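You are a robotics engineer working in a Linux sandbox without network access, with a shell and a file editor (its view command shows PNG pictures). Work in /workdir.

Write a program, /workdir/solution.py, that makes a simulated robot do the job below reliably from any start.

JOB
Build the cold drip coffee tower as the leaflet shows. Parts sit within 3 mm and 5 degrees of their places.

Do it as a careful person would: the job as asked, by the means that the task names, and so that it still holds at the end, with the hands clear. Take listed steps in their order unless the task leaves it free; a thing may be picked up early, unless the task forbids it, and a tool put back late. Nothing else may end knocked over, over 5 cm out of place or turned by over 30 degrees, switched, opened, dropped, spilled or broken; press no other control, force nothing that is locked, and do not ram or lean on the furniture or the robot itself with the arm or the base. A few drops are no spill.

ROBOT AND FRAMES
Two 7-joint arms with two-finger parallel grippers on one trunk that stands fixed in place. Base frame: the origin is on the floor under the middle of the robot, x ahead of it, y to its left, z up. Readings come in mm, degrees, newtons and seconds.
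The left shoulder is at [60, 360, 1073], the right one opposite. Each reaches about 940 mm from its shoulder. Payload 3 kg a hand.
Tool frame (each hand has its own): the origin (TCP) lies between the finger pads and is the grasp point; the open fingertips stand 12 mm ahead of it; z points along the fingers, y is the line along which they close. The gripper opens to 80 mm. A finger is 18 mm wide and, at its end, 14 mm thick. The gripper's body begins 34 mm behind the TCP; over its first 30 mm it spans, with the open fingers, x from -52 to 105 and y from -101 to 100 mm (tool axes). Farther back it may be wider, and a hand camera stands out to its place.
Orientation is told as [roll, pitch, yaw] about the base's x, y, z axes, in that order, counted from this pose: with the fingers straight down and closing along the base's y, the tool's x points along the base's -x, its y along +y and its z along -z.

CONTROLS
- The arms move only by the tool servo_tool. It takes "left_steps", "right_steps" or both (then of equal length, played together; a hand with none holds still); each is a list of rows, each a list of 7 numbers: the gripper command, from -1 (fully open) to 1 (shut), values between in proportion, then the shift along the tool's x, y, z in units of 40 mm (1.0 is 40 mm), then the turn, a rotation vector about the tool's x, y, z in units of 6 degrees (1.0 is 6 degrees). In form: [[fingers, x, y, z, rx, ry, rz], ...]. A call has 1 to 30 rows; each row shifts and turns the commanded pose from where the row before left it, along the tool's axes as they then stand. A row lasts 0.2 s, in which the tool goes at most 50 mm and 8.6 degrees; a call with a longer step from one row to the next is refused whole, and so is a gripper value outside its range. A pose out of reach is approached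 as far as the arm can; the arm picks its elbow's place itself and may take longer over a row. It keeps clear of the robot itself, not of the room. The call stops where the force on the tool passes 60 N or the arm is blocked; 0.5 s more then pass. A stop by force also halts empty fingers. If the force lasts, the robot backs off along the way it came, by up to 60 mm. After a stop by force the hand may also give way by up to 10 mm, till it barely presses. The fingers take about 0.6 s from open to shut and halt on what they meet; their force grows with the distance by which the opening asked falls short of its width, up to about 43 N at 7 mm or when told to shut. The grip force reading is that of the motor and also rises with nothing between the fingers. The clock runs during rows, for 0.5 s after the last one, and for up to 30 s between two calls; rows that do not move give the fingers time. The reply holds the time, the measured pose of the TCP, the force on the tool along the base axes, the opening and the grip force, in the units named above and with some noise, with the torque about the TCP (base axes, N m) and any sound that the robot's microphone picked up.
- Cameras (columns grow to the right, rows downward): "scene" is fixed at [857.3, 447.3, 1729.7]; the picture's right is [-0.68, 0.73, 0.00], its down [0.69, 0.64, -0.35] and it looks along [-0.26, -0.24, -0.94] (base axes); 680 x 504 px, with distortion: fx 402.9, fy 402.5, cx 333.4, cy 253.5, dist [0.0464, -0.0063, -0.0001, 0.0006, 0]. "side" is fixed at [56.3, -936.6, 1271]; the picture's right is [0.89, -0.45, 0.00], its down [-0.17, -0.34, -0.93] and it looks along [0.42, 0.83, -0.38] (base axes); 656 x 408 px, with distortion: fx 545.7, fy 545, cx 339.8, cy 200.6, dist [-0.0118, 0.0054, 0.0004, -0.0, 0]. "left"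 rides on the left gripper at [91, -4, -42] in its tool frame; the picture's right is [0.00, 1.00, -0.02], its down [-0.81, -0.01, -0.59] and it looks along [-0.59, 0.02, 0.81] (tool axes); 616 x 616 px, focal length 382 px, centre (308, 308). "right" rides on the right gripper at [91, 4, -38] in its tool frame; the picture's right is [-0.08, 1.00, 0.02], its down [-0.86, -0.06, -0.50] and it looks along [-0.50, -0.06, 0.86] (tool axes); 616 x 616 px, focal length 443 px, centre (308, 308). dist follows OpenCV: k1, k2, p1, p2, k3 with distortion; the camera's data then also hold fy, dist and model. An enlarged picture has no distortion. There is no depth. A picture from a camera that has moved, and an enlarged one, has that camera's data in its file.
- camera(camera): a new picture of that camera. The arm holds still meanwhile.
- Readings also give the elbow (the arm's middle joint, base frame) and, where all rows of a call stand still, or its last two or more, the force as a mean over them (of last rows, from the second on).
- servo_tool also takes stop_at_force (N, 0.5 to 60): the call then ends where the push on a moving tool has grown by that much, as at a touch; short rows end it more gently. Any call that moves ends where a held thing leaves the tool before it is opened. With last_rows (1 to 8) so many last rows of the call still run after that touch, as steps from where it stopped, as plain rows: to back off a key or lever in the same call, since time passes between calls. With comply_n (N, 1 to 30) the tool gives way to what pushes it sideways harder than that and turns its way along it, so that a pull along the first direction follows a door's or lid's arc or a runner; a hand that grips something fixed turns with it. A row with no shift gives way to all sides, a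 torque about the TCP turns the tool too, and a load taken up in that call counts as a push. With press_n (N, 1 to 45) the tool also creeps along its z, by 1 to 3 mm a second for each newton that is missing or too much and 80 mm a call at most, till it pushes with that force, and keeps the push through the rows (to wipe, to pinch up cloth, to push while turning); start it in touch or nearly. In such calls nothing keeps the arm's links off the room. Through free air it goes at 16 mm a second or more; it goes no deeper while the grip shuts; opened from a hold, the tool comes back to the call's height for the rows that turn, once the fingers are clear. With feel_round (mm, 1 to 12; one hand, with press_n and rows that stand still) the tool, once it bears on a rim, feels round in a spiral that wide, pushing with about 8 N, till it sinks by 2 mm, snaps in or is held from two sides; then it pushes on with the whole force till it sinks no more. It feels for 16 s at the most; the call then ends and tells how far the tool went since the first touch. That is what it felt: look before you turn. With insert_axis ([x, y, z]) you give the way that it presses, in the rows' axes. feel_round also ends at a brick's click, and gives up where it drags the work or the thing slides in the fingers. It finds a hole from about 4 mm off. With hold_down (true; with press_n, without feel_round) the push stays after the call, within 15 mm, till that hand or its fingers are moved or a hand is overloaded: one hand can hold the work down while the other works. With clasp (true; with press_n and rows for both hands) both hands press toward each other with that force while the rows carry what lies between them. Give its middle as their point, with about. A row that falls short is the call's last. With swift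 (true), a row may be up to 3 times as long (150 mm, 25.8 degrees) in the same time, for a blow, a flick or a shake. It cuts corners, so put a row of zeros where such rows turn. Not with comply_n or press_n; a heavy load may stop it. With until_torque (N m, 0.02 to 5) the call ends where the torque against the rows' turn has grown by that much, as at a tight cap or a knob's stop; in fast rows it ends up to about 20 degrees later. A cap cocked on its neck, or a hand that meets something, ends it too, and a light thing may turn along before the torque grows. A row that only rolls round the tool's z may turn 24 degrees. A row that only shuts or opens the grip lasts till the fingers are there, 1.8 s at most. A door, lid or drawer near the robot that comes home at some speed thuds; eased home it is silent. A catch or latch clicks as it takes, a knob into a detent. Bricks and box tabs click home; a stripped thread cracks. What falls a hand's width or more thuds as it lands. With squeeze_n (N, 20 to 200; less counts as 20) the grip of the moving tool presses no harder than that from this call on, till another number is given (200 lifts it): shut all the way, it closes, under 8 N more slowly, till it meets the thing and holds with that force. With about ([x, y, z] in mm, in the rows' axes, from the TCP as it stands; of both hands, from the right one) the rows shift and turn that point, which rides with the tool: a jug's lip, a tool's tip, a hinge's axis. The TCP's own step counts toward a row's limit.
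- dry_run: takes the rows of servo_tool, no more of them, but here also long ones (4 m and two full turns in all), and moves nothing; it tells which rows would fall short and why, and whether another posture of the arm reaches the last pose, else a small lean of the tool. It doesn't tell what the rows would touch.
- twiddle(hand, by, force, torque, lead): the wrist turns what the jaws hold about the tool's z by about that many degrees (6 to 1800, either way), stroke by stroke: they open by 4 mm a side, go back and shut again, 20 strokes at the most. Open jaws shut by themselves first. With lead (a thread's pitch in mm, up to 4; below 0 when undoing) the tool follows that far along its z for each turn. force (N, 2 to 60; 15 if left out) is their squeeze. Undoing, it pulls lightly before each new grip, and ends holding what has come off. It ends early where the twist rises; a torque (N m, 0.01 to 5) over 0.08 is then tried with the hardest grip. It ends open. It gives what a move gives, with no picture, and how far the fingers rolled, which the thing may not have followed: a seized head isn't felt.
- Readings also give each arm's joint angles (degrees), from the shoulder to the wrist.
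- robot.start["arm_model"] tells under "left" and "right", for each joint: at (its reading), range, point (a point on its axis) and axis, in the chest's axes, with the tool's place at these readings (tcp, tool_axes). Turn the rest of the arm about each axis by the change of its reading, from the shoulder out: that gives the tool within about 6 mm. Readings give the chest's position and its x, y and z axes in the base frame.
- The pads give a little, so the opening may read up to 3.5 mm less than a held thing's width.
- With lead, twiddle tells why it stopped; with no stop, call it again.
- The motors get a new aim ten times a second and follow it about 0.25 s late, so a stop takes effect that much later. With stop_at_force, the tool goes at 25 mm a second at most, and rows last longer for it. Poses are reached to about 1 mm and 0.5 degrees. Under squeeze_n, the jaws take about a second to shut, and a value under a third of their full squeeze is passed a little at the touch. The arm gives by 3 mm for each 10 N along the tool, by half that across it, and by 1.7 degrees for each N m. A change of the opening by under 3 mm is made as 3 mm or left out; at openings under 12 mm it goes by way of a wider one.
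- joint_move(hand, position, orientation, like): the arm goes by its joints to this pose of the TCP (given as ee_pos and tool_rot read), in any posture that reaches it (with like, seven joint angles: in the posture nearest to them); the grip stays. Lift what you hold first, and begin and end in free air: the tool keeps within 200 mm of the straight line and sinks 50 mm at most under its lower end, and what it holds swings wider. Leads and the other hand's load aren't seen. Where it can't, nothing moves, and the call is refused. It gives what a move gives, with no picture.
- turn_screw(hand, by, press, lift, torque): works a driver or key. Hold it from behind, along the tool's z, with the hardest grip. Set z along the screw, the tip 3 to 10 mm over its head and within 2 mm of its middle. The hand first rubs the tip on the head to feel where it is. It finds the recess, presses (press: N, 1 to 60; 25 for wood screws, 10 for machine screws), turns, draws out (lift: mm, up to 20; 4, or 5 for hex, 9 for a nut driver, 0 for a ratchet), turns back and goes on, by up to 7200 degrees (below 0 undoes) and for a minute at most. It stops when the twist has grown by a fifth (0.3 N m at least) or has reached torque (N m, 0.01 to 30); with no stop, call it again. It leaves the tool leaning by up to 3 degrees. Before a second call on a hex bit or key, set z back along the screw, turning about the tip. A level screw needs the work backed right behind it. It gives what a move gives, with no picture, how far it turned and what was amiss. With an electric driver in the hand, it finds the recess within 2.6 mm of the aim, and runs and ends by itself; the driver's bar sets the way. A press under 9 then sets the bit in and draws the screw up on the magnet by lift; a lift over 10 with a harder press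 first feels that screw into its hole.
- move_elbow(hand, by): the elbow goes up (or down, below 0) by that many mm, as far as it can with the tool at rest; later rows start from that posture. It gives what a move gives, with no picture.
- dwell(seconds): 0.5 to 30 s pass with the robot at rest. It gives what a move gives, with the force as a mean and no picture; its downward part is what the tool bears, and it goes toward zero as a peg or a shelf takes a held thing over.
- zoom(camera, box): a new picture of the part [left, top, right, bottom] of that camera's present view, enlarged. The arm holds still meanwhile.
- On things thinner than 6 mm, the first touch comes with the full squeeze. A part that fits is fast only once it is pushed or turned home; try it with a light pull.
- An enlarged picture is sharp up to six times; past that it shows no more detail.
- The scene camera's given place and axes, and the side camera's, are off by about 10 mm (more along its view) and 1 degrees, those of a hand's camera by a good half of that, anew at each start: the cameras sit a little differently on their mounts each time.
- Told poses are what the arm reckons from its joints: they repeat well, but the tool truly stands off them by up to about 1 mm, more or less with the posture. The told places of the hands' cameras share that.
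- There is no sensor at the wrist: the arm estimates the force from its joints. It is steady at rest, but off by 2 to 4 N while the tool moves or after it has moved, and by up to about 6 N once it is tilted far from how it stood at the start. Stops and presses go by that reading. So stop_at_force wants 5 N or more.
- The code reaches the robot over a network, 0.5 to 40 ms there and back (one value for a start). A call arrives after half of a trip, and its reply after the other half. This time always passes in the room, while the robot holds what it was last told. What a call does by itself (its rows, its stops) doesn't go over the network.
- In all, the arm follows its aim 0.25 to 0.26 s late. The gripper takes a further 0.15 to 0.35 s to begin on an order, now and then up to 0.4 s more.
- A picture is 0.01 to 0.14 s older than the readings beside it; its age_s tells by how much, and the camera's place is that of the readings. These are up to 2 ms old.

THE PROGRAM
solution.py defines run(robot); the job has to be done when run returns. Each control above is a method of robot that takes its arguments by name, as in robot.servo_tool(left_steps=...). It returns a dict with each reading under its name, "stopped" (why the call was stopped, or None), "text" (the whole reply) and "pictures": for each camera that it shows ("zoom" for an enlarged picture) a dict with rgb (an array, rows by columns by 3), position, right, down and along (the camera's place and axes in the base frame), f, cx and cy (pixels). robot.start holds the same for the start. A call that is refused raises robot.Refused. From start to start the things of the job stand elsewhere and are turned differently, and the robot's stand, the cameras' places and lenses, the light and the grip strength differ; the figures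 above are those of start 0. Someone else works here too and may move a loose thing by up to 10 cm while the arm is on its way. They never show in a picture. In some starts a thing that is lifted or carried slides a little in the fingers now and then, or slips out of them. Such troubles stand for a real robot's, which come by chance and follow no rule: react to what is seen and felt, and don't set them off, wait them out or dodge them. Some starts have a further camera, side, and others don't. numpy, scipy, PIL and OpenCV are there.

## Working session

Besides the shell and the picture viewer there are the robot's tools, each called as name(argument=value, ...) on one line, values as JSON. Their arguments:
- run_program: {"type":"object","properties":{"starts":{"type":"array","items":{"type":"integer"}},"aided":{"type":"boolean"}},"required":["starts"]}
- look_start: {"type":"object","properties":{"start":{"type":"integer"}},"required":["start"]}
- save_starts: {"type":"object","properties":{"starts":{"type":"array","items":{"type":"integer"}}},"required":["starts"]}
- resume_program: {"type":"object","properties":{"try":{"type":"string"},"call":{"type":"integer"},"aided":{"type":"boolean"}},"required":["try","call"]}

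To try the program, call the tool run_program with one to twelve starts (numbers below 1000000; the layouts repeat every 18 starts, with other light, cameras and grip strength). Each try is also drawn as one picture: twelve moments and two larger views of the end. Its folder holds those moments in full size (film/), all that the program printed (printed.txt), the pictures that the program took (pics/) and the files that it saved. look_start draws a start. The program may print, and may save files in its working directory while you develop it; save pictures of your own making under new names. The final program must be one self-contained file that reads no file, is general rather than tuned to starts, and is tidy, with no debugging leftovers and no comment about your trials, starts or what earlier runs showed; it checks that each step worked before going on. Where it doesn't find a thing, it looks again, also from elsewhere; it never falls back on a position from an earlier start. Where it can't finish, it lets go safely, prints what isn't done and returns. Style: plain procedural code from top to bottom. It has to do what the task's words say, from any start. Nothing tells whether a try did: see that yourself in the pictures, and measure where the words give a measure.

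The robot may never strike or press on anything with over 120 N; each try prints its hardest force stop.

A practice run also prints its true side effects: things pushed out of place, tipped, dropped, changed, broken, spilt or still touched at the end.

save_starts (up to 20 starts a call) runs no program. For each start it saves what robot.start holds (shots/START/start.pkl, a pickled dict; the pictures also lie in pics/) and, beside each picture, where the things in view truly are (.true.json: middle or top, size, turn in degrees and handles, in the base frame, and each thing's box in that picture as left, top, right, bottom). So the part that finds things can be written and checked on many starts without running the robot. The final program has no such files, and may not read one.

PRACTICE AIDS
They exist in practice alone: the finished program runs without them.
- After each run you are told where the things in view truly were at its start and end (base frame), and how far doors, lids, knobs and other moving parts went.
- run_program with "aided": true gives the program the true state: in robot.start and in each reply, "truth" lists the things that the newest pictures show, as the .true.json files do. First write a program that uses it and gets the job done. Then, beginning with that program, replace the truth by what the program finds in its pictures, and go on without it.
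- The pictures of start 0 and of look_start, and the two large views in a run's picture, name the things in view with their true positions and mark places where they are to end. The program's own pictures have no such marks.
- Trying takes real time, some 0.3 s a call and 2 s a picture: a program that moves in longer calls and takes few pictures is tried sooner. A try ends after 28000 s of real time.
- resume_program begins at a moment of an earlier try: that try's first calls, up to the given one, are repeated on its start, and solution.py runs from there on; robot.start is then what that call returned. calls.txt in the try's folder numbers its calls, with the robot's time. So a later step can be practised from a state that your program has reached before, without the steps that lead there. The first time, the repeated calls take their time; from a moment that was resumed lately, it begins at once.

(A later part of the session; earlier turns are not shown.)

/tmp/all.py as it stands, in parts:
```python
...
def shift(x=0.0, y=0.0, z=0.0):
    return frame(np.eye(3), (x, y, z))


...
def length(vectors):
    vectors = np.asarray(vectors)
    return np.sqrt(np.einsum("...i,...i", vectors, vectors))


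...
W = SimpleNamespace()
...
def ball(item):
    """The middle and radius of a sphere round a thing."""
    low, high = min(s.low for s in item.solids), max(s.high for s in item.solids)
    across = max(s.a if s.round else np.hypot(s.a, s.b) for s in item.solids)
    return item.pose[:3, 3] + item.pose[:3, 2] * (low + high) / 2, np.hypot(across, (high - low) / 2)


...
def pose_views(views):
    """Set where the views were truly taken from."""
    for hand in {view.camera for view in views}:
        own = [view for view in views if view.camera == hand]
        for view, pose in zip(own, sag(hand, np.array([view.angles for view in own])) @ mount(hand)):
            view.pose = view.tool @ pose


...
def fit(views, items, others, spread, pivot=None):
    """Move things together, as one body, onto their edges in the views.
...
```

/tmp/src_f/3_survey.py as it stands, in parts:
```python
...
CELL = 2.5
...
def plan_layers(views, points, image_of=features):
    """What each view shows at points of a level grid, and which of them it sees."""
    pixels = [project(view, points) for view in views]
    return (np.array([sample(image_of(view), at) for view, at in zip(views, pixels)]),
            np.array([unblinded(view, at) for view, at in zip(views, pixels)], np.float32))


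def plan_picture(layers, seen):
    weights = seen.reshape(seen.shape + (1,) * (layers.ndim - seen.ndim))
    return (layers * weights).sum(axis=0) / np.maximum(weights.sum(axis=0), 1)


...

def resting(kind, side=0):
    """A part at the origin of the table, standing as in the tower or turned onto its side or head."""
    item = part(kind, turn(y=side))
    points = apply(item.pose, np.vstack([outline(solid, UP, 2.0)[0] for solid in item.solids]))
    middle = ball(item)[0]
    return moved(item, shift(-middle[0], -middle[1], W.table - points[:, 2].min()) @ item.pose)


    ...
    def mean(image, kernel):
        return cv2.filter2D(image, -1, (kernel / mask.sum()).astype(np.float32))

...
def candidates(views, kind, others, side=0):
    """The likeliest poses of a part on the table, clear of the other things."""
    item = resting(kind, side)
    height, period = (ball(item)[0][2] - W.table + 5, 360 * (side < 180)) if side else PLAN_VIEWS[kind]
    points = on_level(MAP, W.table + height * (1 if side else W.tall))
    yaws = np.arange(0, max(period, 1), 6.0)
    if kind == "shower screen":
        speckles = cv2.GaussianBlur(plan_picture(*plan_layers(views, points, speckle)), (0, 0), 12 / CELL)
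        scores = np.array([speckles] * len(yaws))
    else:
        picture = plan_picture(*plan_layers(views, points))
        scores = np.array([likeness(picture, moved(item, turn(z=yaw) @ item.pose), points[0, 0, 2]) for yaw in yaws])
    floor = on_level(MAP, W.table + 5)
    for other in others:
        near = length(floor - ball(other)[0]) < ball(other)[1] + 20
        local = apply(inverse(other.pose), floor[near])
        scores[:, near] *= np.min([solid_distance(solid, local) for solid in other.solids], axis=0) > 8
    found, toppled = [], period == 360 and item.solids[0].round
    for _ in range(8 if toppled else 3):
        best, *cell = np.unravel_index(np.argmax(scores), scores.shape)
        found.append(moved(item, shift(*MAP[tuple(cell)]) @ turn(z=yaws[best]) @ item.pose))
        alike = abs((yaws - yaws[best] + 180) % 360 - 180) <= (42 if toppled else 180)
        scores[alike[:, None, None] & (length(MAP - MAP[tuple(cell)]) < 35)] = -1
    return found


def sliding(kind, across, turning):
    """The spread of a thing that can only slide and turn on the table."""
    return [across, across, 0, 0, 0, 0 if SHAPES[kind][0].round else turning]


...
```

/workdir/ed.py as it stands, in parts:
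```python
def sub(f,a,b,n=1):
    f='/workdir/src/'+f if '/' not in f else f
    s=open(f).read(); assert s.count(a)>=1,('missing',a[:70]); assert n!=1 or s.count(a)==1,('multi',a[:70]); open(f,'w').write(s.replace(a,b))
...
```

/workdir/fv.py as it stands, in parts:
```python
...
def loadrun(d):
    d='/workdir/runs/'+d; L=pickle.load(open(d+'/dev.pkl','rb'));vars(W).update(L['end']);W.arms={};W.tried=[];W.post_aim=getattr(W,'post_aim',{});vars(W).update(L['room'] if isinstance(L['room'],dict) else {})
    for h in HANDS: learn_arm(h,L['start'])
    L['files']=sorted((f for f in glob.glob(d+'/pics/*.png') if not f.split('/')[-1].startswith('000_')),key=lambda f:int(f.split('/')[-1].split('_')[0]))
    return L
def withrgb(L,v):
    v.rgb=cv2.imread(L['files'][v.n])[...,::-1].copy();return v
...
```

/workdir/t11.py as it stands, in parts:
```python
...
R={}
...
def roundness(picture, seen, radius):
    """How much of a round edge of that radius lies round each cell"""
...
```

```bash
cd /workdir && python3 - <<'E'
from ed import *
f='src/3_survey.py'
sub(f,'''def resting(kind, side=0):''','''def roundness(grey, radius):
    """The share of a circle round each cell of a plan picture that lies on an edge."""
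    slope_x, slope_y = (ndimage.gaussian_filter(grey, 0.7, order=order) for order in ((1, 0), (0, 1)))
    angles, shares = np.radians(np.arange(0, 360, 15)), []
    for x, y in zip(np.cos(angles), np.sin(angles)):
        edge = np.clip(140 * (abs(slope_x * x + slope_y * y) - 2 * abs(slope_y * x - slope_x * y)), 0, 1)
        shares.append(ndimage.shift(edge, (-radius * x / CELL, -radius * y / CELL), order=1))
    return np.mean(shares, axis=0)


def resting(kind, side=0):''')
sub(f,'''    if kind == "shower screen":
        speckles = cv2.GaussianBlur(plan_picture(*plan_layers(views, points, speckle)), (0, 0), 12 / CELL)
        scores = np.array([speckles] * len(yaws))
    else:
        picture = plan_picture(*plan_layers(views, points))
''','''    picture = plan_picture(*plan_layers(views, points))
    if kind == "shower screen":
        speckles = cv2.GaussianBlur(plan_picture(*plan_layers(views, points, speckle)), (0, 0), 12 / CELL)
        scores = np.array([(speckles + 0.001) * (1 if side else roundness(picture[..., 0], item.solids[0].a) ** 2)] * len(yaws))
    else:
''')
E
cat > t12.py <<'E'
from t11 import *
for s,r in sorted(R.items())[int(sys.argv[1])::2]:
    L=loadrun(r)
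    V=[withrgb(L,v) for v in L['views'][:12]]; pose_views(V)
    items=L['states'][0][3]['items'] if L['states'] else W.items
    p={54:np.array([815,-113]),66:np.array([902,-210])}.get(s,ball(items['shower screen'])[0])
    others=[v for k,v in items.items() if k not in('shower screen','drip valve')]
    out=[]
    for it in candidates(V,'shower screen',others):
        f=fit(V,[it],others,sliding('shower screen',6,4));c=ball(f.items[0])[0]
        near=min(items,key=lambda k:length(ball(items[k])[0][:2]-c[:2]))
        out.append('%s %.2f %4d'%('TRUE          ' if length(c[:2]-p[:2])<6 else '%-10s%4d'%(near[:10],length(ball(items[near])[0][:2]-c[:2])),f.share,f.count))
    print(r,' | '.join(out),flush=True)
E
export OMP_NUM_THREADS=1; (python3 t12.py 0 > /tmp/a.txt 2>&1 &  python3 t12.py 1 > /tmp/b.txt 2>&1; wait); cat /tmp/a.txt /tmp/b.txt
```

```text
018_start0 TRUE           0.76  582 | dark shelf  14 0.31  305 | pale shelf  13 0.44  146
024_start2 TRUE           0.72  660 | pale shelf  15 0.30  467 | grounds gl 246 0.28  187
024_start4 TRUE           0.79  521 | dark shelf   7 0.32  428 | pale shelf  20 0.31  179
018_start6 TRUE           0.72  311 | pale shelf  12 0.31   75 | grounds gl  30 0.13  232
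018_start8 TRUE           0.74  596 | pale shelf  12 0.39  337 | dark shelf  18 0.30  227
018_start10 TRUE           0.56  442 | pale shelf  12 0.31  369 | dark shelf  12 0.41  329
024_start12 TRUE           0.80  422 | pale shelf  12 0.32  213 | dark shelf  10 0.37  366
018_start14 TRUE           0.79  580 | pale shelf  14 0.23  281 | grounds gl 159 0.32  295
018_start16 TRUE           0.78  624 | pale shelf  14 0.32  151 | dark shelf  12 0.29  428
025_start27 TRUE           0.77  323 | pale shelf  12 0.36  279 | grounds gl 154 0.31  143
025_start36 TRUE           0.79  573 | dark shelf  13 0.34  325 | water tank 139 0.39  237
025_start40 TRUE           0.75  438 | pale shelf  16 0.28  182 | dark shelf   5 0.43  332
025_start46 TRUE           0.83  432 | pale shelf  14 0.37  335 | dark shelf  10 0.37  408
027_start48 TRUE           0.79  473 | pale shelf  13 0.25  232 | dark shelf   7 0.46  367
025_start52 TRUE           0.62  630 | pale shelf  15 0.35  163 | dark shelf   7 0.21  381
027_start54 TRUE           0.77  608 | dark shelf  14 0.29  328 | shower scr  17 0.24  254
027_start63 TRUE           0.79  386 | pale shelf  13 0.33  325 | grounds gl 156 0.27  136
027_start65 TRUE           0.80  686 | pale shelf  14 0.32  412 | dark shelf  10 0.42  224
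027_start68 TRUE           0.83  559 | pale shelf  13 0.32  307 | grounds gl 156 0.30  357
024_start1 TRUE           0.81  511 | pale shelf  14 0.32  355 | dark shelf  16 0.28  309
024_start3 TRUE           0.49  193 | dark shelf   8 0.33  323 | pale shelf   9 0.33  315
024_start5 TRUE           0.75  236 | pale shelf  17 0.24  396 | dark shelf   9 0.28  369
018_start7 TRUE           0.83  437 | pale shelf  11 0.40  354 | dark shelf  10 0.37  362
024_start9 TRUE           0.87  477 | pale shelf  13 0.36  355 | dark shelf   9 0.29  338
024_start11 TRUE           0.78  689 | pale shelf  13 0.33  412 | dark shelf  15 0.35  273
025_start13 TRUE           0.60  424 | pale shelf  17 0.31  347 | shower scr 161 0.36  169
024_start15 TRUE           0.84  731 | dark shelf  16 0.29  397 | pale shelf  13 0.29  184
018_start17 TRUE           0.71  377 | pale shelf  11 0.33  337 | dark shelf 191 0.12  608
027_start30 TRUE           0.78  581 | pale shelf  12 0.33  238 | dark shelf   9 0.37  362
027_start37 TRUE           0.77  589 | pale shelf  14 0.36  395 | dark shelf  11 0.31  312
027_start45 TRUE           0.78  308 | pale shelf  13 0.50  312 | dark shelf  13 0.32  281
025_start47 TRUE           0.60  663 | pale shelf  12 0.35  352 | dark shelf  16 0.38  295
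025_start50 TRUE           0.70  613 | pale shelf  11 0.27  282 | grounds gl 155 0.30  255
027_start53 TRUE           0.54  240 | pale shelf  15 0.41  278 | pale shelf 175 0.22  111
027_start55 TRUE           0.80  565 | pale shelf  14 0.42  379 | dark shelf  15 0.32  301
027_start64 TRUE           0.78  501 | pale shelf  14 0.32  342 | dark shelf  12 0.38  331
027_start66 TRUE           0.74  573 | pale shelf  12 0.29  227 | dark shelf  10 0.39  379
```

```bash
cd /workdir && grep -n "roundness" src/3_survey.py && cat src/1_shapes.py
```

```text
158:def roundness(grey, radius):
207:        scores = np.array([(speckles + 0.001) * (1 if side else roundness(picture[..., 0], item.solids[0].a) ** 2)] * len(yaws))
"""Build the cold drip coffee tower.

The hand cameras survey the table and calibrate themselves, and a model of each part is fitted to
the edges in their pictures. Each part is then taken with a grasp that is free and within reach both
on the table and at the tower, measured in the fingers against its seat, lowered with a force guard
and checked in its place. Lengths are in mm, angles in degrees, and poses are 4 x 4 matrices.
"""
import itertools
import warnings
from types import SimpleNamespace

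import cv2
import numpy as np
from scipy import ndimage
from scipy.optimize import least_squares
from scipy.sparse.csgraph import dijkstra
from scipy.spatial import ConvexHull, cKDTree
from scipy.spatial.transform import Rotation

# ---------------------------------------------------------------------------------------------
# Poses
# ---------------------------------------------------------------------------------------------

UP = np.array([0.0, 0.0, 1.0])


def frame(rotation, position):
    pose = np.eye(4)
    pose[:3, :3], pose[:3, 3] = rotation, position
    return pose


def shift(x=0.0, y=0.0, z=0.0):
    return frame(np.eye(3), (x, y, z))


def turn(x=0.0, y=0.0, z=0.0):
    """The pose of a rotation vector."""
    return frame(Rotation.from_rotvec([x, y, z], degrees=True).as_matrix(), 0.0)


def inverse(pose):
    return np.linalg.inv(pose)


def apply(pose, points):
    """Points (n x 3) taken through a pose, or through a stack of poses."""
    return np.asarray(points, float) @ np.swapaxes(pose[..., :3, :3], -1, -2) + pose[..., None, :3, 3]


def length(vectors):
    vectors = np.asarray(vectors)
    return np.sqrt(np.einsum("...i,...i", vectors, vectors))


def unit(vectors):
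    return vectors / (length(vectors)[..., None] + 1e-12)


def turn_between(a, b):
    """The rotation vector from pose a to pose b, in the axes of a."""
    return Rotation.from_matrix(a[:3, :3].T @ b[:3, :3]).as_rotvec(degrees=True)


def lean(pose):
    """The angle between a pose's z axis and the vertical."""
    return np.degrees(np.arccos(np.clip(pose[..., 2, 2], -1, 1)))


# ---------------------------------------------------------------------------------------------
# The kit. Each shape stands as in the tower, with its origin in the middle of its underside.
# Widths and heights are proportions: their two scales are measured in the survey.
# ---------------------------------------------------------------------------------------------

def box(half_x, half_y, low, high, stuff=None, holes=(), x=0.0, bevel=0.0):
    return SimpleNamespace(round=False, a=half_x, b=half_y, low=low, high=high, stuff=stuff, holes=holes, x=x,
                           bevel=bevel)


def drum(radius, low, high, stuff=None, holes=()):
    return SimpleNamespace(**{**vars(box(radius, radius, low, high, stuff, holes)), "round": True})


SLOT = 58.0


def slots(half_y, low, high):
    return [box(6.5, half_y, low, high, x=side * SLOT) for side in (-1, 1)]


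SHAPES = {
    "base": [box(85, 55, 2, 28, "dark", slots(20.5, 6, 28) + [drum(30.5, 23, 28)], bevel=1), box(70, 40, 0, 2)],
    "upright": [box(6, 20, 0, 23, "pale", bevel=1.5), box(6, 30, 20.2, 114.7, "pale", bevel=1),
                box(6, 17, 111, 211, "pale", bevel=2.5), box(6, 10, 206, 231, "pale", bevel=3)],
    "carafe": [drum(29.8, 1, 50, "glass", [drum(27.5, 4, 50)]), drum(30.3, 22, 42, "teal", [drum(29.9, 22, 42)]),
               drum(28.5, 50, 58, "blur"), drum(26, 58, 67, "blur"), drum(24.3, 67, 86.5, "glass", [drum(21.8, 67, 86.5)])],
    "pale shelf": [box(80, 30, 0, 14, "pale", slots(17.5, 0, 14) + [drum(19.5, 0, 14)], bevel=1)],
    "grounds glass": [drum(19, 0.5, 15.5, "teal"), drum(27, 12, 62, "glass", [drum(24.5, 15, 62)]),
                      drum(24.2, 15.5, 42, "coffee")],
    "shower screen": [drum(22.4, 0.3, 2.7, "sieve"), drum(3.5, 2.7, 28, "steel")],
    "dark shelf": [box(80, 30, 0, 14, "dark", slots(10.5, 0, 14) + [drum(22.5, 0, 14)], bevel=1)],
    "water tank": [drum(22, 0.5, 16, "teal", [drum(5.5, 0.5, 16)]), drum(31, 12, 88, "glass", [drum(28.3, 15, 88)])],
    "drip valve": [drum(2, 0, 9, "brass"), drum(5, 9, 24, "brass"), drum(9, 24, 28, "brass"), drum(3, 28, 108, "steel"),
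                   drum(6, 108, 127.3, "brass")],
    "tank lid": [drum(27.5, 0.5, 7, "teal", [drum(6.8, 0.5, 7)]), drum(31, 7, 19, "dark", [drum(6.8, 7, 19)])],
    "valve holder": [box(27.5, 27.5, 0, 28, "pale", [drum(5.5, 4, 28)], bevel=1)],
}

# Colours, as multiples of the colour of the table top.
COLOURS = {"pale": (1.3, 0.98, 0.55), "dark": (0.5, 0.33, 0.27), "teal": (0.12, 0.6, 0.62),
           "coffee": (0.38, 0.26, 0.23), "brass": (1.3, 0.98, 0.25), "glass": (1.1, 1.25, 1.23),
           "steel": (1.1, 1.1, 1.1), "sieve": (0.9, 0.9, 0.9), "pad": (0.3, 0.3, 0.3), "finger": (1.05, 1.05, 1.05)}
CLEARNESS = {"glass": 0.45, "blur": np.nan}

# All that is known of the robot and the room. It is filled anew by each run.
W = SimpleNamespace()


def scaled(solid, wide, tall):
    return SimpleNamespace(round=solid.round, a=solid.a * wide, b=solid.b * wide, x=solid.x * wide,
                           low=solid.low * tall, high=solid.high * tall, stuff=solid.stuff, bevel=solid.bevel * wide,
                           holes=[scaled(hole, wide, tall) for hole in solid.holes])


def thing(solids, pose, kind=None):
    return SimpleNamespace(solids=solids, pose=pose, kind=kind)


def part(kind, pose):
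    return thing([scaled(solid, W.wide, W.tall) for solid in SHAPES[kind]], pose, kind)


def moved(item, pose):
    return thing(item.solids, pose, item.kind)


def ball(item):
    """The middle and radius of a sphere round a thing."""
    low, high = min(s.low for s in item.solids), max(s.high for s in item.solids)
    across = max(s.a if s.round else np.hypot(s.a, s.b) for s in item.solids)
    return item.pose[:3, 3] + item.pose[:3, 2] * (low + high) / 2, np.hypot(across, (high - low) / 2)


def solid_distance(solid, points):
    """Signed distances from points, in the solid's frame, to the solid."""
    x, y = points[..., 0] - solid.x, points[..., 1]
    gaps = [abs(points[..., 2] - (solid.low + solid.high) / 2) - (solid.high - solid.low) / 2]
    gaps += [np.hypot(x, y) - solid.a] if solid.round else [abs(x) - solid.a, abs(y) - solid.b]
    result = np.sqrt(sum(np.maximum(gap, 0) ** 2 for gap in gaps)) + np.minimum(np.max(gaps, axis=0), 0)
    for hole in solid.holes:
        if hole.a > 15 and hole.low == solid.low and not solid.round:
            result = np.maximum(result, hole.a - np.hypot(x, y))
    return result


def ray_span(solid, eye, rays):
    """Where rays from the eye enter and leave a solid, its holes aside. They miss where enter >= leave."""
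    eye, half_z = eye - (solid.x, 0, (solid.low + solid.high) / 2), (solid.high - solid.low) / 2
    slabs, enter, leave = [(UP, half_z)], -np.inf, np.inf
    if solid.round:
        flat = rays[:, 0] ** 2 + rays[:, 1] ** 2
        middle = -(rays[:, :2] @ eye[:2]) / flat
        half = np.sqrt(np.maximum(middle ** 2 - (eye[:2] @ eye[:2] - solid.a ** 2) / flat, 0))
        enter, leave = middle - half, middle + half
    else:
        for axis, half in zip(np.eye(3), (solid.a, solid.b)):
            slabs += [(axis, half)] + [(axis + side * UP, half + half_z - solid.bevel) for side in (-1, 1) if solid.bevel]
    for normal, half in slabs:
        speed = rays @ normal
        middle, spread = -(eye @ normal) / speed, abs(half / speed)
        enter, leave = np.maximum(enter, middle - spread), np.minimum(leave, middle + spread)
    return np.maximum(enter, 0), leave


def render(items, eye, rays):
    """The depth of the first opaque hit along each ray and the colour to expect there (nan if unknown)."""
    depth, colour, panes = np.full(len(rays), np.inf), np.ones((len(rays), 3)), []
    for item in items:
        middle, radius = ball(item)
        near = np.flatnonzero(length(middle - eye) ** 2 - (rays @ (middle - eye)) ** 2 < radius ** 2)
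        local_eye, local_rays = (eye - item.pose[:3, 3]) @ item.pose[:3, :3], rays[near] @ item.pose[:3, :3] + 1e-9
        for solid in item.solids if len(near) else ():
            enter, leave = ray_span(solid, local_eye, local_rays)
            hit, far_wall, light = enter, leave, np.ones(len(near))
            for hole in solid.holes:
                start, end = ray_span(hole, local_eye, local_rays)
                into = (start < end) & (start < enter + 1e-4)
                hit, far_wall = np.where(into, end, hit), np.where(start < end, end, enter)
                if hole.a < 10 and solid.stuff != "teal":
                    light[into & (end > enter + 4)] = 0.4
            if solid.stuff in CLEARNESS:
                for wall in (np.where(hit == enter, enter, leave), far_wall):
                    panes.append((near, np.where(wall < leave - 1e-4, wall, np.inf), solid.stuff))
                continue
            in_front, met = enter < depth[near], hit < np.minimum(leave - 1e-4, depth[near])
            depth[near[met]], colour[near[met]] = hit[met], COLOURS.get(solid.stuff, np.nan)
            colour[near[in_front]] *= light[in_front, None]
    for near, wall, stuff in panes:
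        behind = near[wall < depth[near]]
        colour[behind] = CLEARNESS[stuff] * (colour[behind] - COLOURS["glass"]) + COLOURS["glass"]
    return depth, colour


def outline(solid, eye, spacing):
    """Points and directions along the edges and contours of a solid and its holes, in its frame."""
    points, ways, lines = [], [], []
    if solid.round:
        angles = np.linspace(0, 2 * np.pi, int(2 * np.pi * solid.a / spacing) + 8, endpoint=False)
        for z in (solid.low, solid.high):
            points.append(np.c_[solid.a * np.cos(angles), solid.a * np.sin(angles), np.full(len(angles), z)])
            ways.append(np.c_[-np.sin(angles), np.cos(angles), 0 * angles])
        spread = np.arccos(min(1.0, solid.a / (np.hypot(eye[0], eye[1]) + 1e-9)))
        angles = np.arctan2(eye[1], eye[0]) + np.array([-spread, spread])
        corners = solid.a * np.c_[np.cos(angles), np.sin(angles)]
    else:
        for inset in sorted({solid.bevel, 0.0}, reverse=True):
            corners = np.array([(-1, -1), (1, -1), (1, 1), (-1, 1)]) * (solid.a - inset, solid.b - inset) + (solid.x, 0)
            levels = solid.low + solid.bevel - inset, solid.high - solid.bevel + inset
            lines += [((*corners[k - 1], z), (*corners[k], z)) for k in range(4) for z in levels]
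    lines += [((*corner, solid.low + solid.bevel), (*corner, solid.high - solid.bevel)) for corner in corners]
    for start, end in np.array(lines, float):
        count = int(length(end - start) / spacing) + 1
        points.append(start + ((np.arange(count) + 0.5) / count)[:, None] * (end - start))
        ways.append(np.tile(unit(end - start), (count, 1)))
    for hole in solid.holes:
        hole_points, hole_ways = outline(hole, eye, spacing)
        points.append(hole_points)
        ways.append(hole_ways)
    return np.vstack(points), np.vstack(ways)
```

```bash
cd /workdir && cat src/5_plan.py src/6_moves.py
```

```text
# ---------------------------------------------------------------------------------------------
# Choosing hands and grasps
# ---------------------------------------------------------------------------------------------

# In the leaflet's order: the height of each part's seat over the table, the heights over that seat
# at which it enters a close fit, and the parts that it fits into.
STEPS = {
    "upright": SimpleNamespace(height=7.6, gates=[20.4], mates=["base"]),
    "carafe": SimpleNamespace(height=23.6, gates=[5], mates=["base", "upright"]),
    "pale shelf": SimpleNamespace(height=122.3, gates=[116.3, 96.3], mates=["upright"]),
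    "grounds glass": SimpleNamespace(height=124.3, gates=[12], mates=["pale shelf"]),
    "shower screen": SimpleNamespace(height=166.3, gates=[20], mates=["grounds glass", "pale shelf"]),
    "dark shelf": SimpleNamespace(height=218.5, gates=[20], mates=["upright"]),
    "water tank": SimpleNamespace(height=220.5, gates=[12], mates=["dark shelf"]),
    "drip valve": SimpleNamespace(height=212.5, gates=[96, 16], mates=["water tank", "dark shelf"]),
    "tank lid": SimpleNamespace(height=301.5, gates=[39, 7], mates=["drip valve", "water tank", "dark shelf"]),
}

UPRIGHTS = ["first upright", "second upright"]
ORDER = UPRIGHTS + list(STEPS)[1:]

# How far the tool is lifted and drawn back just before a grasp, and after letting go.
NEAR, AWAY = (18, 8), (10, 80)

SLANTS, TILTS = range(-45, 46, 15), range(-90, 91, 15)


def grasp(place, width, tilt, cost=0.0):
    """A grasp with the pads' middle at a place in the part's frame, closing along its y and tilted about it."""
    return SimpleNamespace(pose=place @ DOWN @ turn(y=tilt) @ shift(z=-3), width=width, cost=cost)


def pad_drop(tilt):
    """How far the lowest corner of a tilted pad lies under its middle."""
    return 9 * np.cos(np.radians(tilt)) + 8.75 * abs(np.sin(np.radians(tilt)))


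def lying_grasps(holds):
    """Across a slim part as it lies on the table. A hold is its place, width, height over the table and cost."""
    return [grasp(shift(z=z * W.tall) @ turn(y=90) @ shift(z=pad_drop(tilt) + 1.2 - height * W.wide) @ turn(z=yaw),
                  width * W.wide, tilt, cost + (tilt / 50) ** 2)
            for z, width, height, cost in holds for yaw in (0, 180) for tilt in SLANTS]


def upright_grasps():
    """Across an upright, or by its faces."""
    across = lying_grasps(((65, 60, 6, 0.4), (95, 60, 6, 0), (135, 34, 6, 1), (195, 34, 6, 3)))
    return across + [grasp(shift(z=z * W.tall) @ turn(z=90), 12 * W.wide, tilt, cost)
                     for z, cost in ((100, 0), (145, 0.5), (205, 1)) for tilt in TILTS[::2]]


def shelf_grasps(kind):
    """Across a shelf, from its hole to an end or a side, or by its faces."""
    hole, grasps = SHAPES[kind][0].holes[-1].a * W.wide, []
    for tilt in SLANTS:
        height, cost = pad_drop(tilt) + 1.2, (tilt / 50) ** 2
        grasps += [grasp(shift(x * W.wide, 0, height), 60 * W.wide, tilt, cost + abs(x) / 50) for x in (-68, -35, 0, 35, 68)]
        inner = np.sqrt(hole ** 2 - (8.75 / np.cos(np.radians(tilt))) ** 2)
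        grasps += [grasp(turn(z=yaw) @ shift(0, side * (outer + inner) / 2, height), outer - inner, tilt, cost + 2.5)
                   for yaw, outer in ((90, 80 * W.wide), (0, 30 * W.wide)) for side in (-1, 1)]
    faces = ((73, 0, -30), (73, 0, 0), (73, 0, 30), (73, 23, 45), (-73, 23, 135),
             *itertools.product((-33, 33), (21,), (60, 90, 120)))
    return grasps + [grasp(shift(x * W.wide, y * W.wide, 7 * W.tall) @ turn(z=yaw) @ turn(y=90) @ turn(z=roll),
                           14 * W.tall, 0) for x, y, yaw in faces for roll in (-90, 90)]


def round_grasps(kind):
    """Across a round part, from above or from the side."""
    if kind == "shower screen":
        return [grasp(shift(z=20.3 * W.tall + pad_drop(tilt) - abs(tilt) / 30), 7 * W.wide, tilt, (tilt / 30) ** 2)
                for tilt in TILTS]
    if kind == "tank lid":
        return [grasp(shift(z=7.5 * W.tall + pad_drop(tilt)), 62 * W.wide, tilt, (tilt / 70) ** 2) for tilt in TILTS]
    holds = {"carafe": [(30, 60, 0.5)], "grounds glass": [(52, 54, 0), (24, 54, 0.5)],
             "water tank": [(76, 62, 0), (40, 62, 0.5)], "drip valve": [(118, 12, 0), (65, 6, 0.5)]}[kind]
    grasps = [grasp(shift(z=z * W.tall), width * W.wide, tilt, cost) for z, width, cost in holds for tilt in TILTS]
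    if kind == "carafe":
        # By the neck, clear of the shoulder. Only the fingers' thin ends may fit between the uprights.
        grasps += [grasp(shift(short * np.sign(tilt), 0, 67 * W.tall + pad_drop(tilt)), 48.6 * W.wide, tilt, short / 6)
                   for tilt in TILTS for short in (0, 2.5, 5) if abs(tilt) > 40 or not short]
    return grasps + lying_grasps(((118, 12, 6.2, 1), (70, 6, 7.8, 1.5)) if kind == "drip valve" else ())


def overturned_grasps(kind):
    """Across a round part from below, for one that has fallen over."""
    z, width = {"carafe": (14, 60), "grounds glass": (21, 54), "shower screen": (1.5, 45), "water tank": (21, 62),
                "drip valve": (16, 10), "tank lid": (7.5, 62)}[kind]
    return [grasp(shift(z=z * W.tall), width * W.wide, 180 + tilt, 1) for tilt in TILTS]


def grasps_of(item):
    """The grasps in which the open hand clears the part itself."""
    grasps = (upright_grasps() if item.kind == "upright" else
              shelf_grasps(item.kind) if item.kind.endswith("shelf") else round_grasps(item.kind))
    if item.solids[0].round and lean(item.pose) > 60:
        grasps += overturned_grasps(item.kind)
    spheres = np.hstack(hand_spheres("left", np.array([option.pose for option in grasps]), open_for(grasps)))
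    clear = gaps(spheres, [moved(item, np.eye(4))]) > 1.5
    return [option for option, free in zip(grasps, clear) if free and option.width < 76]


def symmetries(kind, step=15):
    """The turns that leave a part as it is."""
    return np.array([turn(z=yaw) for yaw in range(0, 360, step if SHAPES[kind][0].round else 180)])


def open_for(grasps, spare=8):
    return np.array([min(max(option.width, 8) + spare, 80) for option in grasps])


def raised(poses, height, back=0.0):
    """Tool poses lifted and drawn back along the tool."""
    return shift(z=height) @ poses @ shift(z=-back)


def seat_of(name):
    return W.items["base"].pose @ shift(W.sides.get(name, 0) * SLOT * W.wide, 0, STEPS[W.items[name].kind].height * W.tall)


def over_seat(name):
    return W.items[name].pose[2, 3] - seat_of(name)[2, 3]


def on_tower(name):
    """Whether a part is somewhere on the way down into its seat."""
    off = inverse(seat_of(name)) @ W.items[name].pose
    return length(off[:2, 3]) < 12 and -5 < off[2, 3] < hover_height(W.items[name].kind) and lean(off) < 20


def kit_without(*names):
    return [item for name, item in W.items.items() if name not in names]


def surroundings(*names):
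    return kit_without(*names) + W.fixtures


def obstacles_for(hand, name):
    """What is in a hand's way while it handles a part and the other hand watches."""
    angles = W.post[other(hand)]
    return surroundings(name) + robot_things(other(hand), tool_at(other(hand), angles), angles, 80)


def best_turns(hand, grasps, turns, costs, ends):
    """For each grasp, the cheapest of its symmetric turns."""
    best = costs.reshape(len(grasps), -1).argmin(axis=1)
    return [SimpleNamespace(hand=hand, grasp=option, turn=turns[k], cost=costs[row * len(turns) + k] + option.cost / 2,
                            angles=ends[row * len(turns) + k]) for row, (option, k) in enumerate(zip(grasps, best))]


def pick_options(hand, name, grasps, places):
    """For each grasp, the best way to take a part with it, on the way to the posture in which it is placed."""
    item = W.items[name]
    turns = symmetries(item.kind)
    tools = np.concatenate([item.pose @ turns @ option.pose for option in grasps])
    stations = ((0, 0), (3, 25), AWAY) if on_tower(name) else ((0, 0), (50, 0), NEAR, (45, 35))
    paths = np.stack([raised(tools, *station) for station in stations], axis=1)
    costs, ends = judge_paths(hand, paths, np.repeat(open_for(grasps), len(turns)), obstacles_for(hand, name))
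    onward = np.repeat([move.angles if np.isfinite(move.cost) else EASY_POSTURE for move in places], len(turns), axis=0)
    return best_turns(hand, grasps, turns, costs + (span(ends, onward) / 120) ** 2, ends)


def hover_height(kind):
    return STEPS[kind].gates[0] * W.tall + 6


def crowding(tools, widths):
    """The cost of the fingers' thick backs coming close to the uprights, which have a little play in their slots."""
    back = np.array([(x, min(18.1 - 0.36 * z, 26.3), z, 0) for x in (-10, 10) for z in range(-34, 11)])
    spheres = np.hstack([carried(tools @ [turn(z=yaw) @ shift(y=width / 2) for width in widths], back) for yaw in (0, 180)])
    gap = gaps(spheres, [W.items[name] for name in UPRIGHTS])
    return np.where(gap < -2, np.inf, 12 * np.maximum(-gap, 0) ** 2)


def place_options(hand, name, grasps, spot):
    """For each grasp, the best way to put a part into its seat, or down on a spot of the table if one is given."""
    item = W.items[name]
    turns = symmetries(item.kind)
    seat, hover = (seat_of(name), hover_height(item.kind)) if spot is None else (spot, 20)
    tools = np.concatenate([seat @ turns @ option.pose for option in grasps])
    stations = (0, 0), (3, 25), AWAY, (hover / 2, 0), (hover, 0), (hover + 10, 30), (hover + 25, 80)
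    paths = np.stack([raised(tools, *station) for station in stations], axis=1)
    openings = np.repeat(open_for(grasps, -2 if name == "carafe" else 3), len(turns))
    costs, ends = judge_paths(hand, paths, openings, obstacles_for(hand, name))
    live, spheres = np.flatnonzero(np.isfinite(costs)), spheres_in([moved(item, seat)])
    for station in (-2, -1) if len(live) else ():
        load = carried(paths[live, station] @ inverse(tools[live]), spheres)
        costs[live] += tightness(gaps(load, surroundings(name)), 4) / 2
    if name == "carafe" and len(live):
        costs[live] += crowding(tools[live], openings[live] + 2)
    return best_turns(hand, grasps, turns, costs, ends)


def cheapest(options, count):
    return sorted((option for option in options if np.isfinite(option.cost)), key=lambda option: option.cost)[:count]


def pairings(kind, giver, given, grasps):
    """For each grasp, its cheapest turn in which the other hand can take the part from the giver."""
    turns, taker = symmetries(kind, 45), other(giver)
    tools = np.concatenate([inverse(given.pose) @ turns @ option.pose for option in grasps])
    opening, openings = open_for([given])[0], np.repeat(open_for(grasps), len(turns))
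    in_the_way = wrist_things(giver) + finger_things(-1, opening) + finger_things(1, opening)
    gap = np.min([gaps(np.hstack(hand_spheres(taker, poses, openings)), in_the_way)
                  for poses in (tools, tools @ shift(z=-40), shift(z=40) @ tools)], axis=0)
    costs = 2 * tightness(gap, 4) + 4 * np.maximum(tools[:, 2, 2], 0) ** 2
    return best_turns(taker, grasps, turns, costs, tools)


def meeting(name, giver, given, taken):
    """Where in the air two hands best meet with these grasps: the giver's and the taker's postures and the cost."""
    item, taker, count = W.items[name], other(giver), 300
    level = item.solids[0].round and lean(item.pose) < 30
    rotations = Rotation.from_quat(W.random.normal(size=(count, 4)) * ((0, 0, 1, 1) if level else 1))
    places = W.random.uniform((450, -200, W.table + 110), (760, 260, W.table + 400), (3 * count, 3))
    places = places[np.argsort(peril(places) + W.random.uniform(0, 2.5, 3 * count))[:count]]
    poses = np.array([frame(rotation, place) for rotation, place in zip(rotations.as_matrix(), places)])
    poses = poses @ shift(*-ball(moved(item, np.eye(4)))[0])
    offers, takes = poses @ given.pose, poses @ taken.turn @ taken.grasp.pose
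    opening = np.full(count, 80.0)
    giving = judge_paths(giver, np.stack([offers @ shift(z=-60), offers], axis=1), opening, surroundings(name))
    taking = judge_paths(taker, np.stack([takes, takes @ shift(z=-60)], axis=1), opening, surroundings(name))
    load = carried(poses, spheres_in([moved(item, np.eye(4))]))
    room = np.minimum(gaps(load, surroundings(name)), heights(load))
    found, costs = [], giving[0] + taking[0] + 2 * peril(places) + 2 * tightness(room, 15)
    for k in np.argsort(costs)[:5]:
        cost = costs[k]
        for first, second, angles, across in ((giver, taker, giving[1][k], taking[1][k]),
                                              (taker, giver, taking[1][k], giving[1][k])):
            body = robot_things(first, (offers if first == giver else takes)[k], angles, 80)
            cost += 2 * tightness(gaps(arm_spheres(second, across[None]), body), 15)[0]
        found.append(SimpleNamespace(**{**vars(taken), "cost": cost / 2, "offer": giving[1][k], "angles": taking[1][k]}))
    return min(found, key=lambda option: option.cost)


def letdowns(move):
    """How often this hand and much the same grasp have been tried in vain in the present step."""
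    return sum(tried.hand == move.hand and length((tried.grasp.pose - move.grasp.pose) @ (0, 0, -30, 1)) < 12
               for tried in W.tried)


def plan(name, spot=None):
    """The cheapest way to get a part to its seat or a spot, as a pick, any handovers and the placing, and its cost."""
    item = W.items[name]
    grasps = grasps_of(item)
    picks, places, ways = {}, {}, []
    for hand in HANDS:
        own = [W.held[hand]] if hand in W.held else []
        places[hand] = place_options(hand, name, own + grasps, spot)
        picks[hand] = ([SimpleNamespace(hand=hand, grasp=option, cost=0.0) for option in own] if W.held else
                       pick_options(hand, name, grasps, places[hand]))
        ways += zip(picks[hand], places[hand])

    def total(way):
        return sum(move.cost + 0.4 * letdowns(move) for move in way) + 1.5 * (len(way) - 2) if way else np.inf

    best = min(ways, key=total)
    if on_tower(name) and not W.held:
        return ((best[0], best[0]) if np.isfinite(total(best)) else ()), 0.0
    for handovers in (1, 2):
        if total(best) < 3 + 3 * handovers:
            break
        ways = []
        for hand in HANDS:
            ends = cheapest(places[other(hand) if handovers == 1 else hand], 14 if handovers == 1 else 4)
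            backward = [pairings(item.kind, hand, end.grasp, grasps) for end in ends if handovers == 2]
            for pick in cheapest(picks[hand], 12 // handovers if ends else 0):
                if handovers == 1:
                    passes = pairings(item.kind, hand, pick.grasp, [end.grasp for end in ends])
                    ways += [(pick, taken, end) for taken, end in zip(passes, ends)]
                    continue
                passes = pairings(item.kind, hand, pick.grasp, grasps)
                ways += [(pick, taken, SimpleNamespace(hand=hand, grasp=end.grasp, turn=inverse(back.turn), cost=back.cost), end)
                         for end, backs in zip(ends, backward) for taken, back in zip(passes, backs)]
        for way in sorted(ways, key=total)[:6]:
            if total(way) + handovers < total(best):
                met = [meeting(name, before.hand, before.grasp, taken) for before, taken in zip(way, way[1:-1])]
                for move, taken in zip(met, way[1:]):
                    move.cost += taken.cost
                best = min(best, (way[0], *met, way[-1]), key=total)
    return (best if np.isfinite(total(best)) else ()), total(best)


def cost_in_turn(name, pose):
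    """What it will cost to install a part from a pose, once the parts before it are in place."""
    items, held = W.items, W.held
    W.items = {**items, **{key: moved(items[key], seat_of(key)) for key in ORDER[:ORDER.index(name)]}}
    W.items[name], W.held = moved(items[name], pose), {}
    cost = plan(name)[1]
    W.items, W.held = items, held
    return cost


def free_spots(name):
    """Poses in which a part could rest on the table, the roomiest first."""
    item = resting(W.items[name].kind, RESTS[W.items[name].kind][0])
    poses = np.array([shift(*cell) @ turn(z=W.random.uniform(0, 360)) @ item.pose
                      for cell in W.random.choice(FLOOR_PLAN[W.inward > 30], 500)])
    spheres = carried(poses, spheres_in([moved(item, np.eye(4))]))
    room = np.minimum(gaps(spheres, surroundings(name)), (on_floor_plan(W.inward, spheres) - spheres[..., 3]).min(axis=1))
    spots = []
    for k in np.argsort(-room):
        if room[k] > 12 and all(length(poses[k, :3, 3] - spot[:3, 3]) > 40 for spot in spots):
            spots.append(poses[k])
    return spots[:14]


def plan_relay(name, cost):
    """A spot on the table by way of which a part is installed for less than this cost, and the way there."""
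    best = None, ()
    for onward, spot in sorted(((cost_in_turn(name, spot), spot) for spot in free_spots(name)), key=lambda pair: pair[0]):
        if onward + 4 < cost:
            way, there = plan(name, spot)
            if there + onward + 3 < cost:
                cost, best = there + onward + 3, (spot, way)
    return best


def order_uprights():
    """Name the uprights, and give them their slots, in the order that is easiest."""
    lying, choices = [W.items[name] for name in UPRIGHTS], []
    for pair, side in itertools.product((lying, lying[::-1]), (-1, 1)):
        W.items.update(zip(UPRIGHTS, pair))
        W.sides = dict(zip(UPRIGHTS, (side, -side)))
        choices.append((sum(min(cost_in_turn(name, W.items[name].pose), 30) for name in UPRIGHTS), pair, W.sides))
    _, pair, W.sides = min(choices, key=lambda choice: choice[0])
    W.items.update(zip(UPRIGHTS, pair))


# ---------------------------------------------------------------------------------------------
# Moving and looking
# ---------------------------------------------------------------------------------------------

class Setback(Exception):
    """A step went wrong in a way that another attempt may mend."""


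def command(control, **arguments):
    """Run a control, keep its readings and move held parts along. Tells whether it was stopped."""
    W.reply = getattr(W.robot, control)(**arguments)
    stopped = W.reply["stopped"] or ""
    for hand, hold in W.held.items():
        W.items[hold.name] = moved(W.items[hold.name], tool_now(hand) @ inverse(hold.pose))
        if W.reply[hand + "_gripper_width"] < 1 or "left the tool" in stopped:
            raise Setback(f"the {W.held.pop(hand).name} slipped out of the fingers")
    return bool(stopped) or "leant on" in W.reply["text"]


def set_opening(hand, opening):
    W.grip[hand] = float(np.clip(1 - opening / 40, -1, 1))
    command("servo_tool", **{hand + "_steps": [[W.grip[hand], 0, 0, 0, 0, 0, 0]] * 4})


def glide(hand, target, step=12.0, force=None):
    """Move the tool straight to a pose, by so much a row. Tells whether it met something on the way."""
    start = tool_now(hand)
    way, spin = target[:3, 3] - start[:3, 3], turn_between(start, target)
    count = int(max(length(way) / step, length(spin) / 2)) + 1
    rows = [np.r_[W.grip[hand], way @ (start @ turn(*spin * k / count))[:3, :3] / count / 40, spin / count / 6].tolist()
            for k in range(count)]
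    guard = {"stop_at_force": force} if force else {}
    return any(command("servo_tool", **{hand + "_steps": rows[k:k + 30]}, **guard) for k in range(0, count, 30))


def settle(hand, target):
    """Bring the tool exactly to a pose close by. The joints stick and slip, so each correction is a partial one."""
    for _ in range(6):
        tool = tool_now(hand)
        way, spin = target[:3, 3] - tool[:3, 3], turn_between(tool, target)
        if length(way * (1, 1, 0.4)) < 0.3 and length(spin) < 0.2:
            break
        share = 1.0 if length(way) > 1.2 or length(spin) > 0.7 else 0.6
        glide(hand, shift(*share * way) @ tool @ turn(*share * spin), 4)


def feel_down(hand):
    """Press a held part lightly on the rim on which it has landed, and feel round for the opening."""
    command("servo_tool", **{hand + "_steps": [[W.grip[hand], 0, 0, 0, 0, 0, 0]] * 5}, press_n=8, feel_round=4,
            insert_axis=(-UP @ tool_now(hand)[:3, :3]).tolist())


def swing(hand, angles, halvings=3):
    """Move an arm by its joints to a posture, in shorter stages where the robot refuses. Tells whether it was stopped."""
    tool = tool_at(hand, angles)
    with warnings.catch_warnings():
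        warnings.simplefilter("ignore")  # At a pitch of 90 degrees, any split between roll and yaw will do.
        orientation = Rotation.from_matrix((tool @ DOWN)[:3, :3]).as_euler("xyz", degrees=True)
    try:
        return command("joint_move", hand=hand, position=tool[:3, 3].tolist(), orientation=orientation.tolist(),
                       like=angles.tolist())
    except W.robot.Refused:
        if not halvings:
            return glide(hand, tool, 5, force=10)
        return any(swing(hand, stage, halvings - 1) for stage in ((angles_now(hand) + angles) / 2, angles))


def travel(hand, goal):
    """Take an arm through free air to a posture."""
    obstacles = surroundings(*(hold.name for hold in W.held.values() if hold.hand == hand)) + robot_now(other(hand))
    for _ in range(5):
        if is_at(hand, goal):
            return
        for angles in find_route(hand, goal, obstacles):
            before = angles_now(hand)
            if swing(hand, angles):
                swing(hand, before)
                raise Setback("the arm was stopped on its way")
    raise Setback("there is no free route")


def look(camera, spot=None, radius=None):
    """A view from a camera: all that it sees, or enlarged to a sphere round a spot."""
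    lens, whole = W.lens[camera], spot is None
    size = np.array(lens["rgb"].shape[1::-1])
    if not whole:
        local = apply(inverse(tool_now(camera) @ mount(camera) if camera in HANDS else W.scene), [spot])[0]
        local[2] = max(local[2], 1)
        half = max(lens["f"] * radius * length(local) / local[2] ** 2, size[0] / 12)
        middle = np.clip(lens["f"] * local[:2] / local[2] + (lens["cx"], lens["cy"]), half, size - half)
        whole = half > 0.45 * size.min()
    if whole and camera in HANDS:
        return make_view(W.robot.camera(camera=camera)["pictures"][camera], camera)
    corners = np.r_[0, 0, size] if whole else np.r_[middle - half, middle + half].astype(int)
    return make_view(W.robot.zoom(camera=camera, box=corners.tolist())["pictures"]["zoom"], camera)


def viewpoint(hand, eyes, spot, dislike, obstacles):
    """The best posture in which a hand's camera looks from one of the eye points at a spot, or None."""
    along = unit(spot - eyes)
    right = unit(np.cross(W.random.normal(size=eyes.shape), along))
    cameras = np.array([frame(np.c_[x, np.cross(z, x), z], eye) for x, z, eye in zip(right, along, eyes)])
    tools = cameras @ turn(x=-6) @ inverse(mount(hand))
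    costs, angles = judge_paths(hand, tools[:, None], np.full(len(tools), 80.0), obstacles)
    costs = costs + dislike(tools[:, :3, 3])
    return angles[costs.argmin()] if np.isfinite(costs.min()) else None


def choose_posts():
    """For each hand, a posture out of the way from which it watches the tower."""
    tower = W.items["base"].pose[:3, 3] + 170 * UP
    for hand, side in zip(HANDS, (1, -1)):
        def in_the_way(places):
            return (np.maximum(380 - length((places - tower)[:, :2]), 0) / 40 + np.maximum(places[:, 0] - 380, 0) / 100
                    + np.maximum(330 - side * places[:, 1], 0) / 100)

        eyes = W.random.uniform((280, 220, W.table + 280), (500, 440, W.table + 480), (400, 3)) * (1, side, 1)
        W.post[hand] = viewpoint(hand, eyes, tower, in_the_way, surroundings())


def room_limits():
    """The robot's own stand, and the left side of the room beyond the kit: a wall, a door and its lever."""
    wall = shift(400, max(530, 150 + max(ball(item)[0][1] for item in W.items.values())))
    stand = [thing([drum(110, 600, 1180)], shift(60, side * 360)) for side in (-1, 1)]
    return stand + [thing([box(90, 120, 0, 1900), box(190, 520, 0, 760)], shift()),
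                    *(thing([box(900, 100, 0, 2000)], wall @ turn(z=skew) @ shift(y=100)) for skew in (0, 6)),
                    thing([box(130, 60, 190, 380)], wall @ shift(z=W.table))]
```

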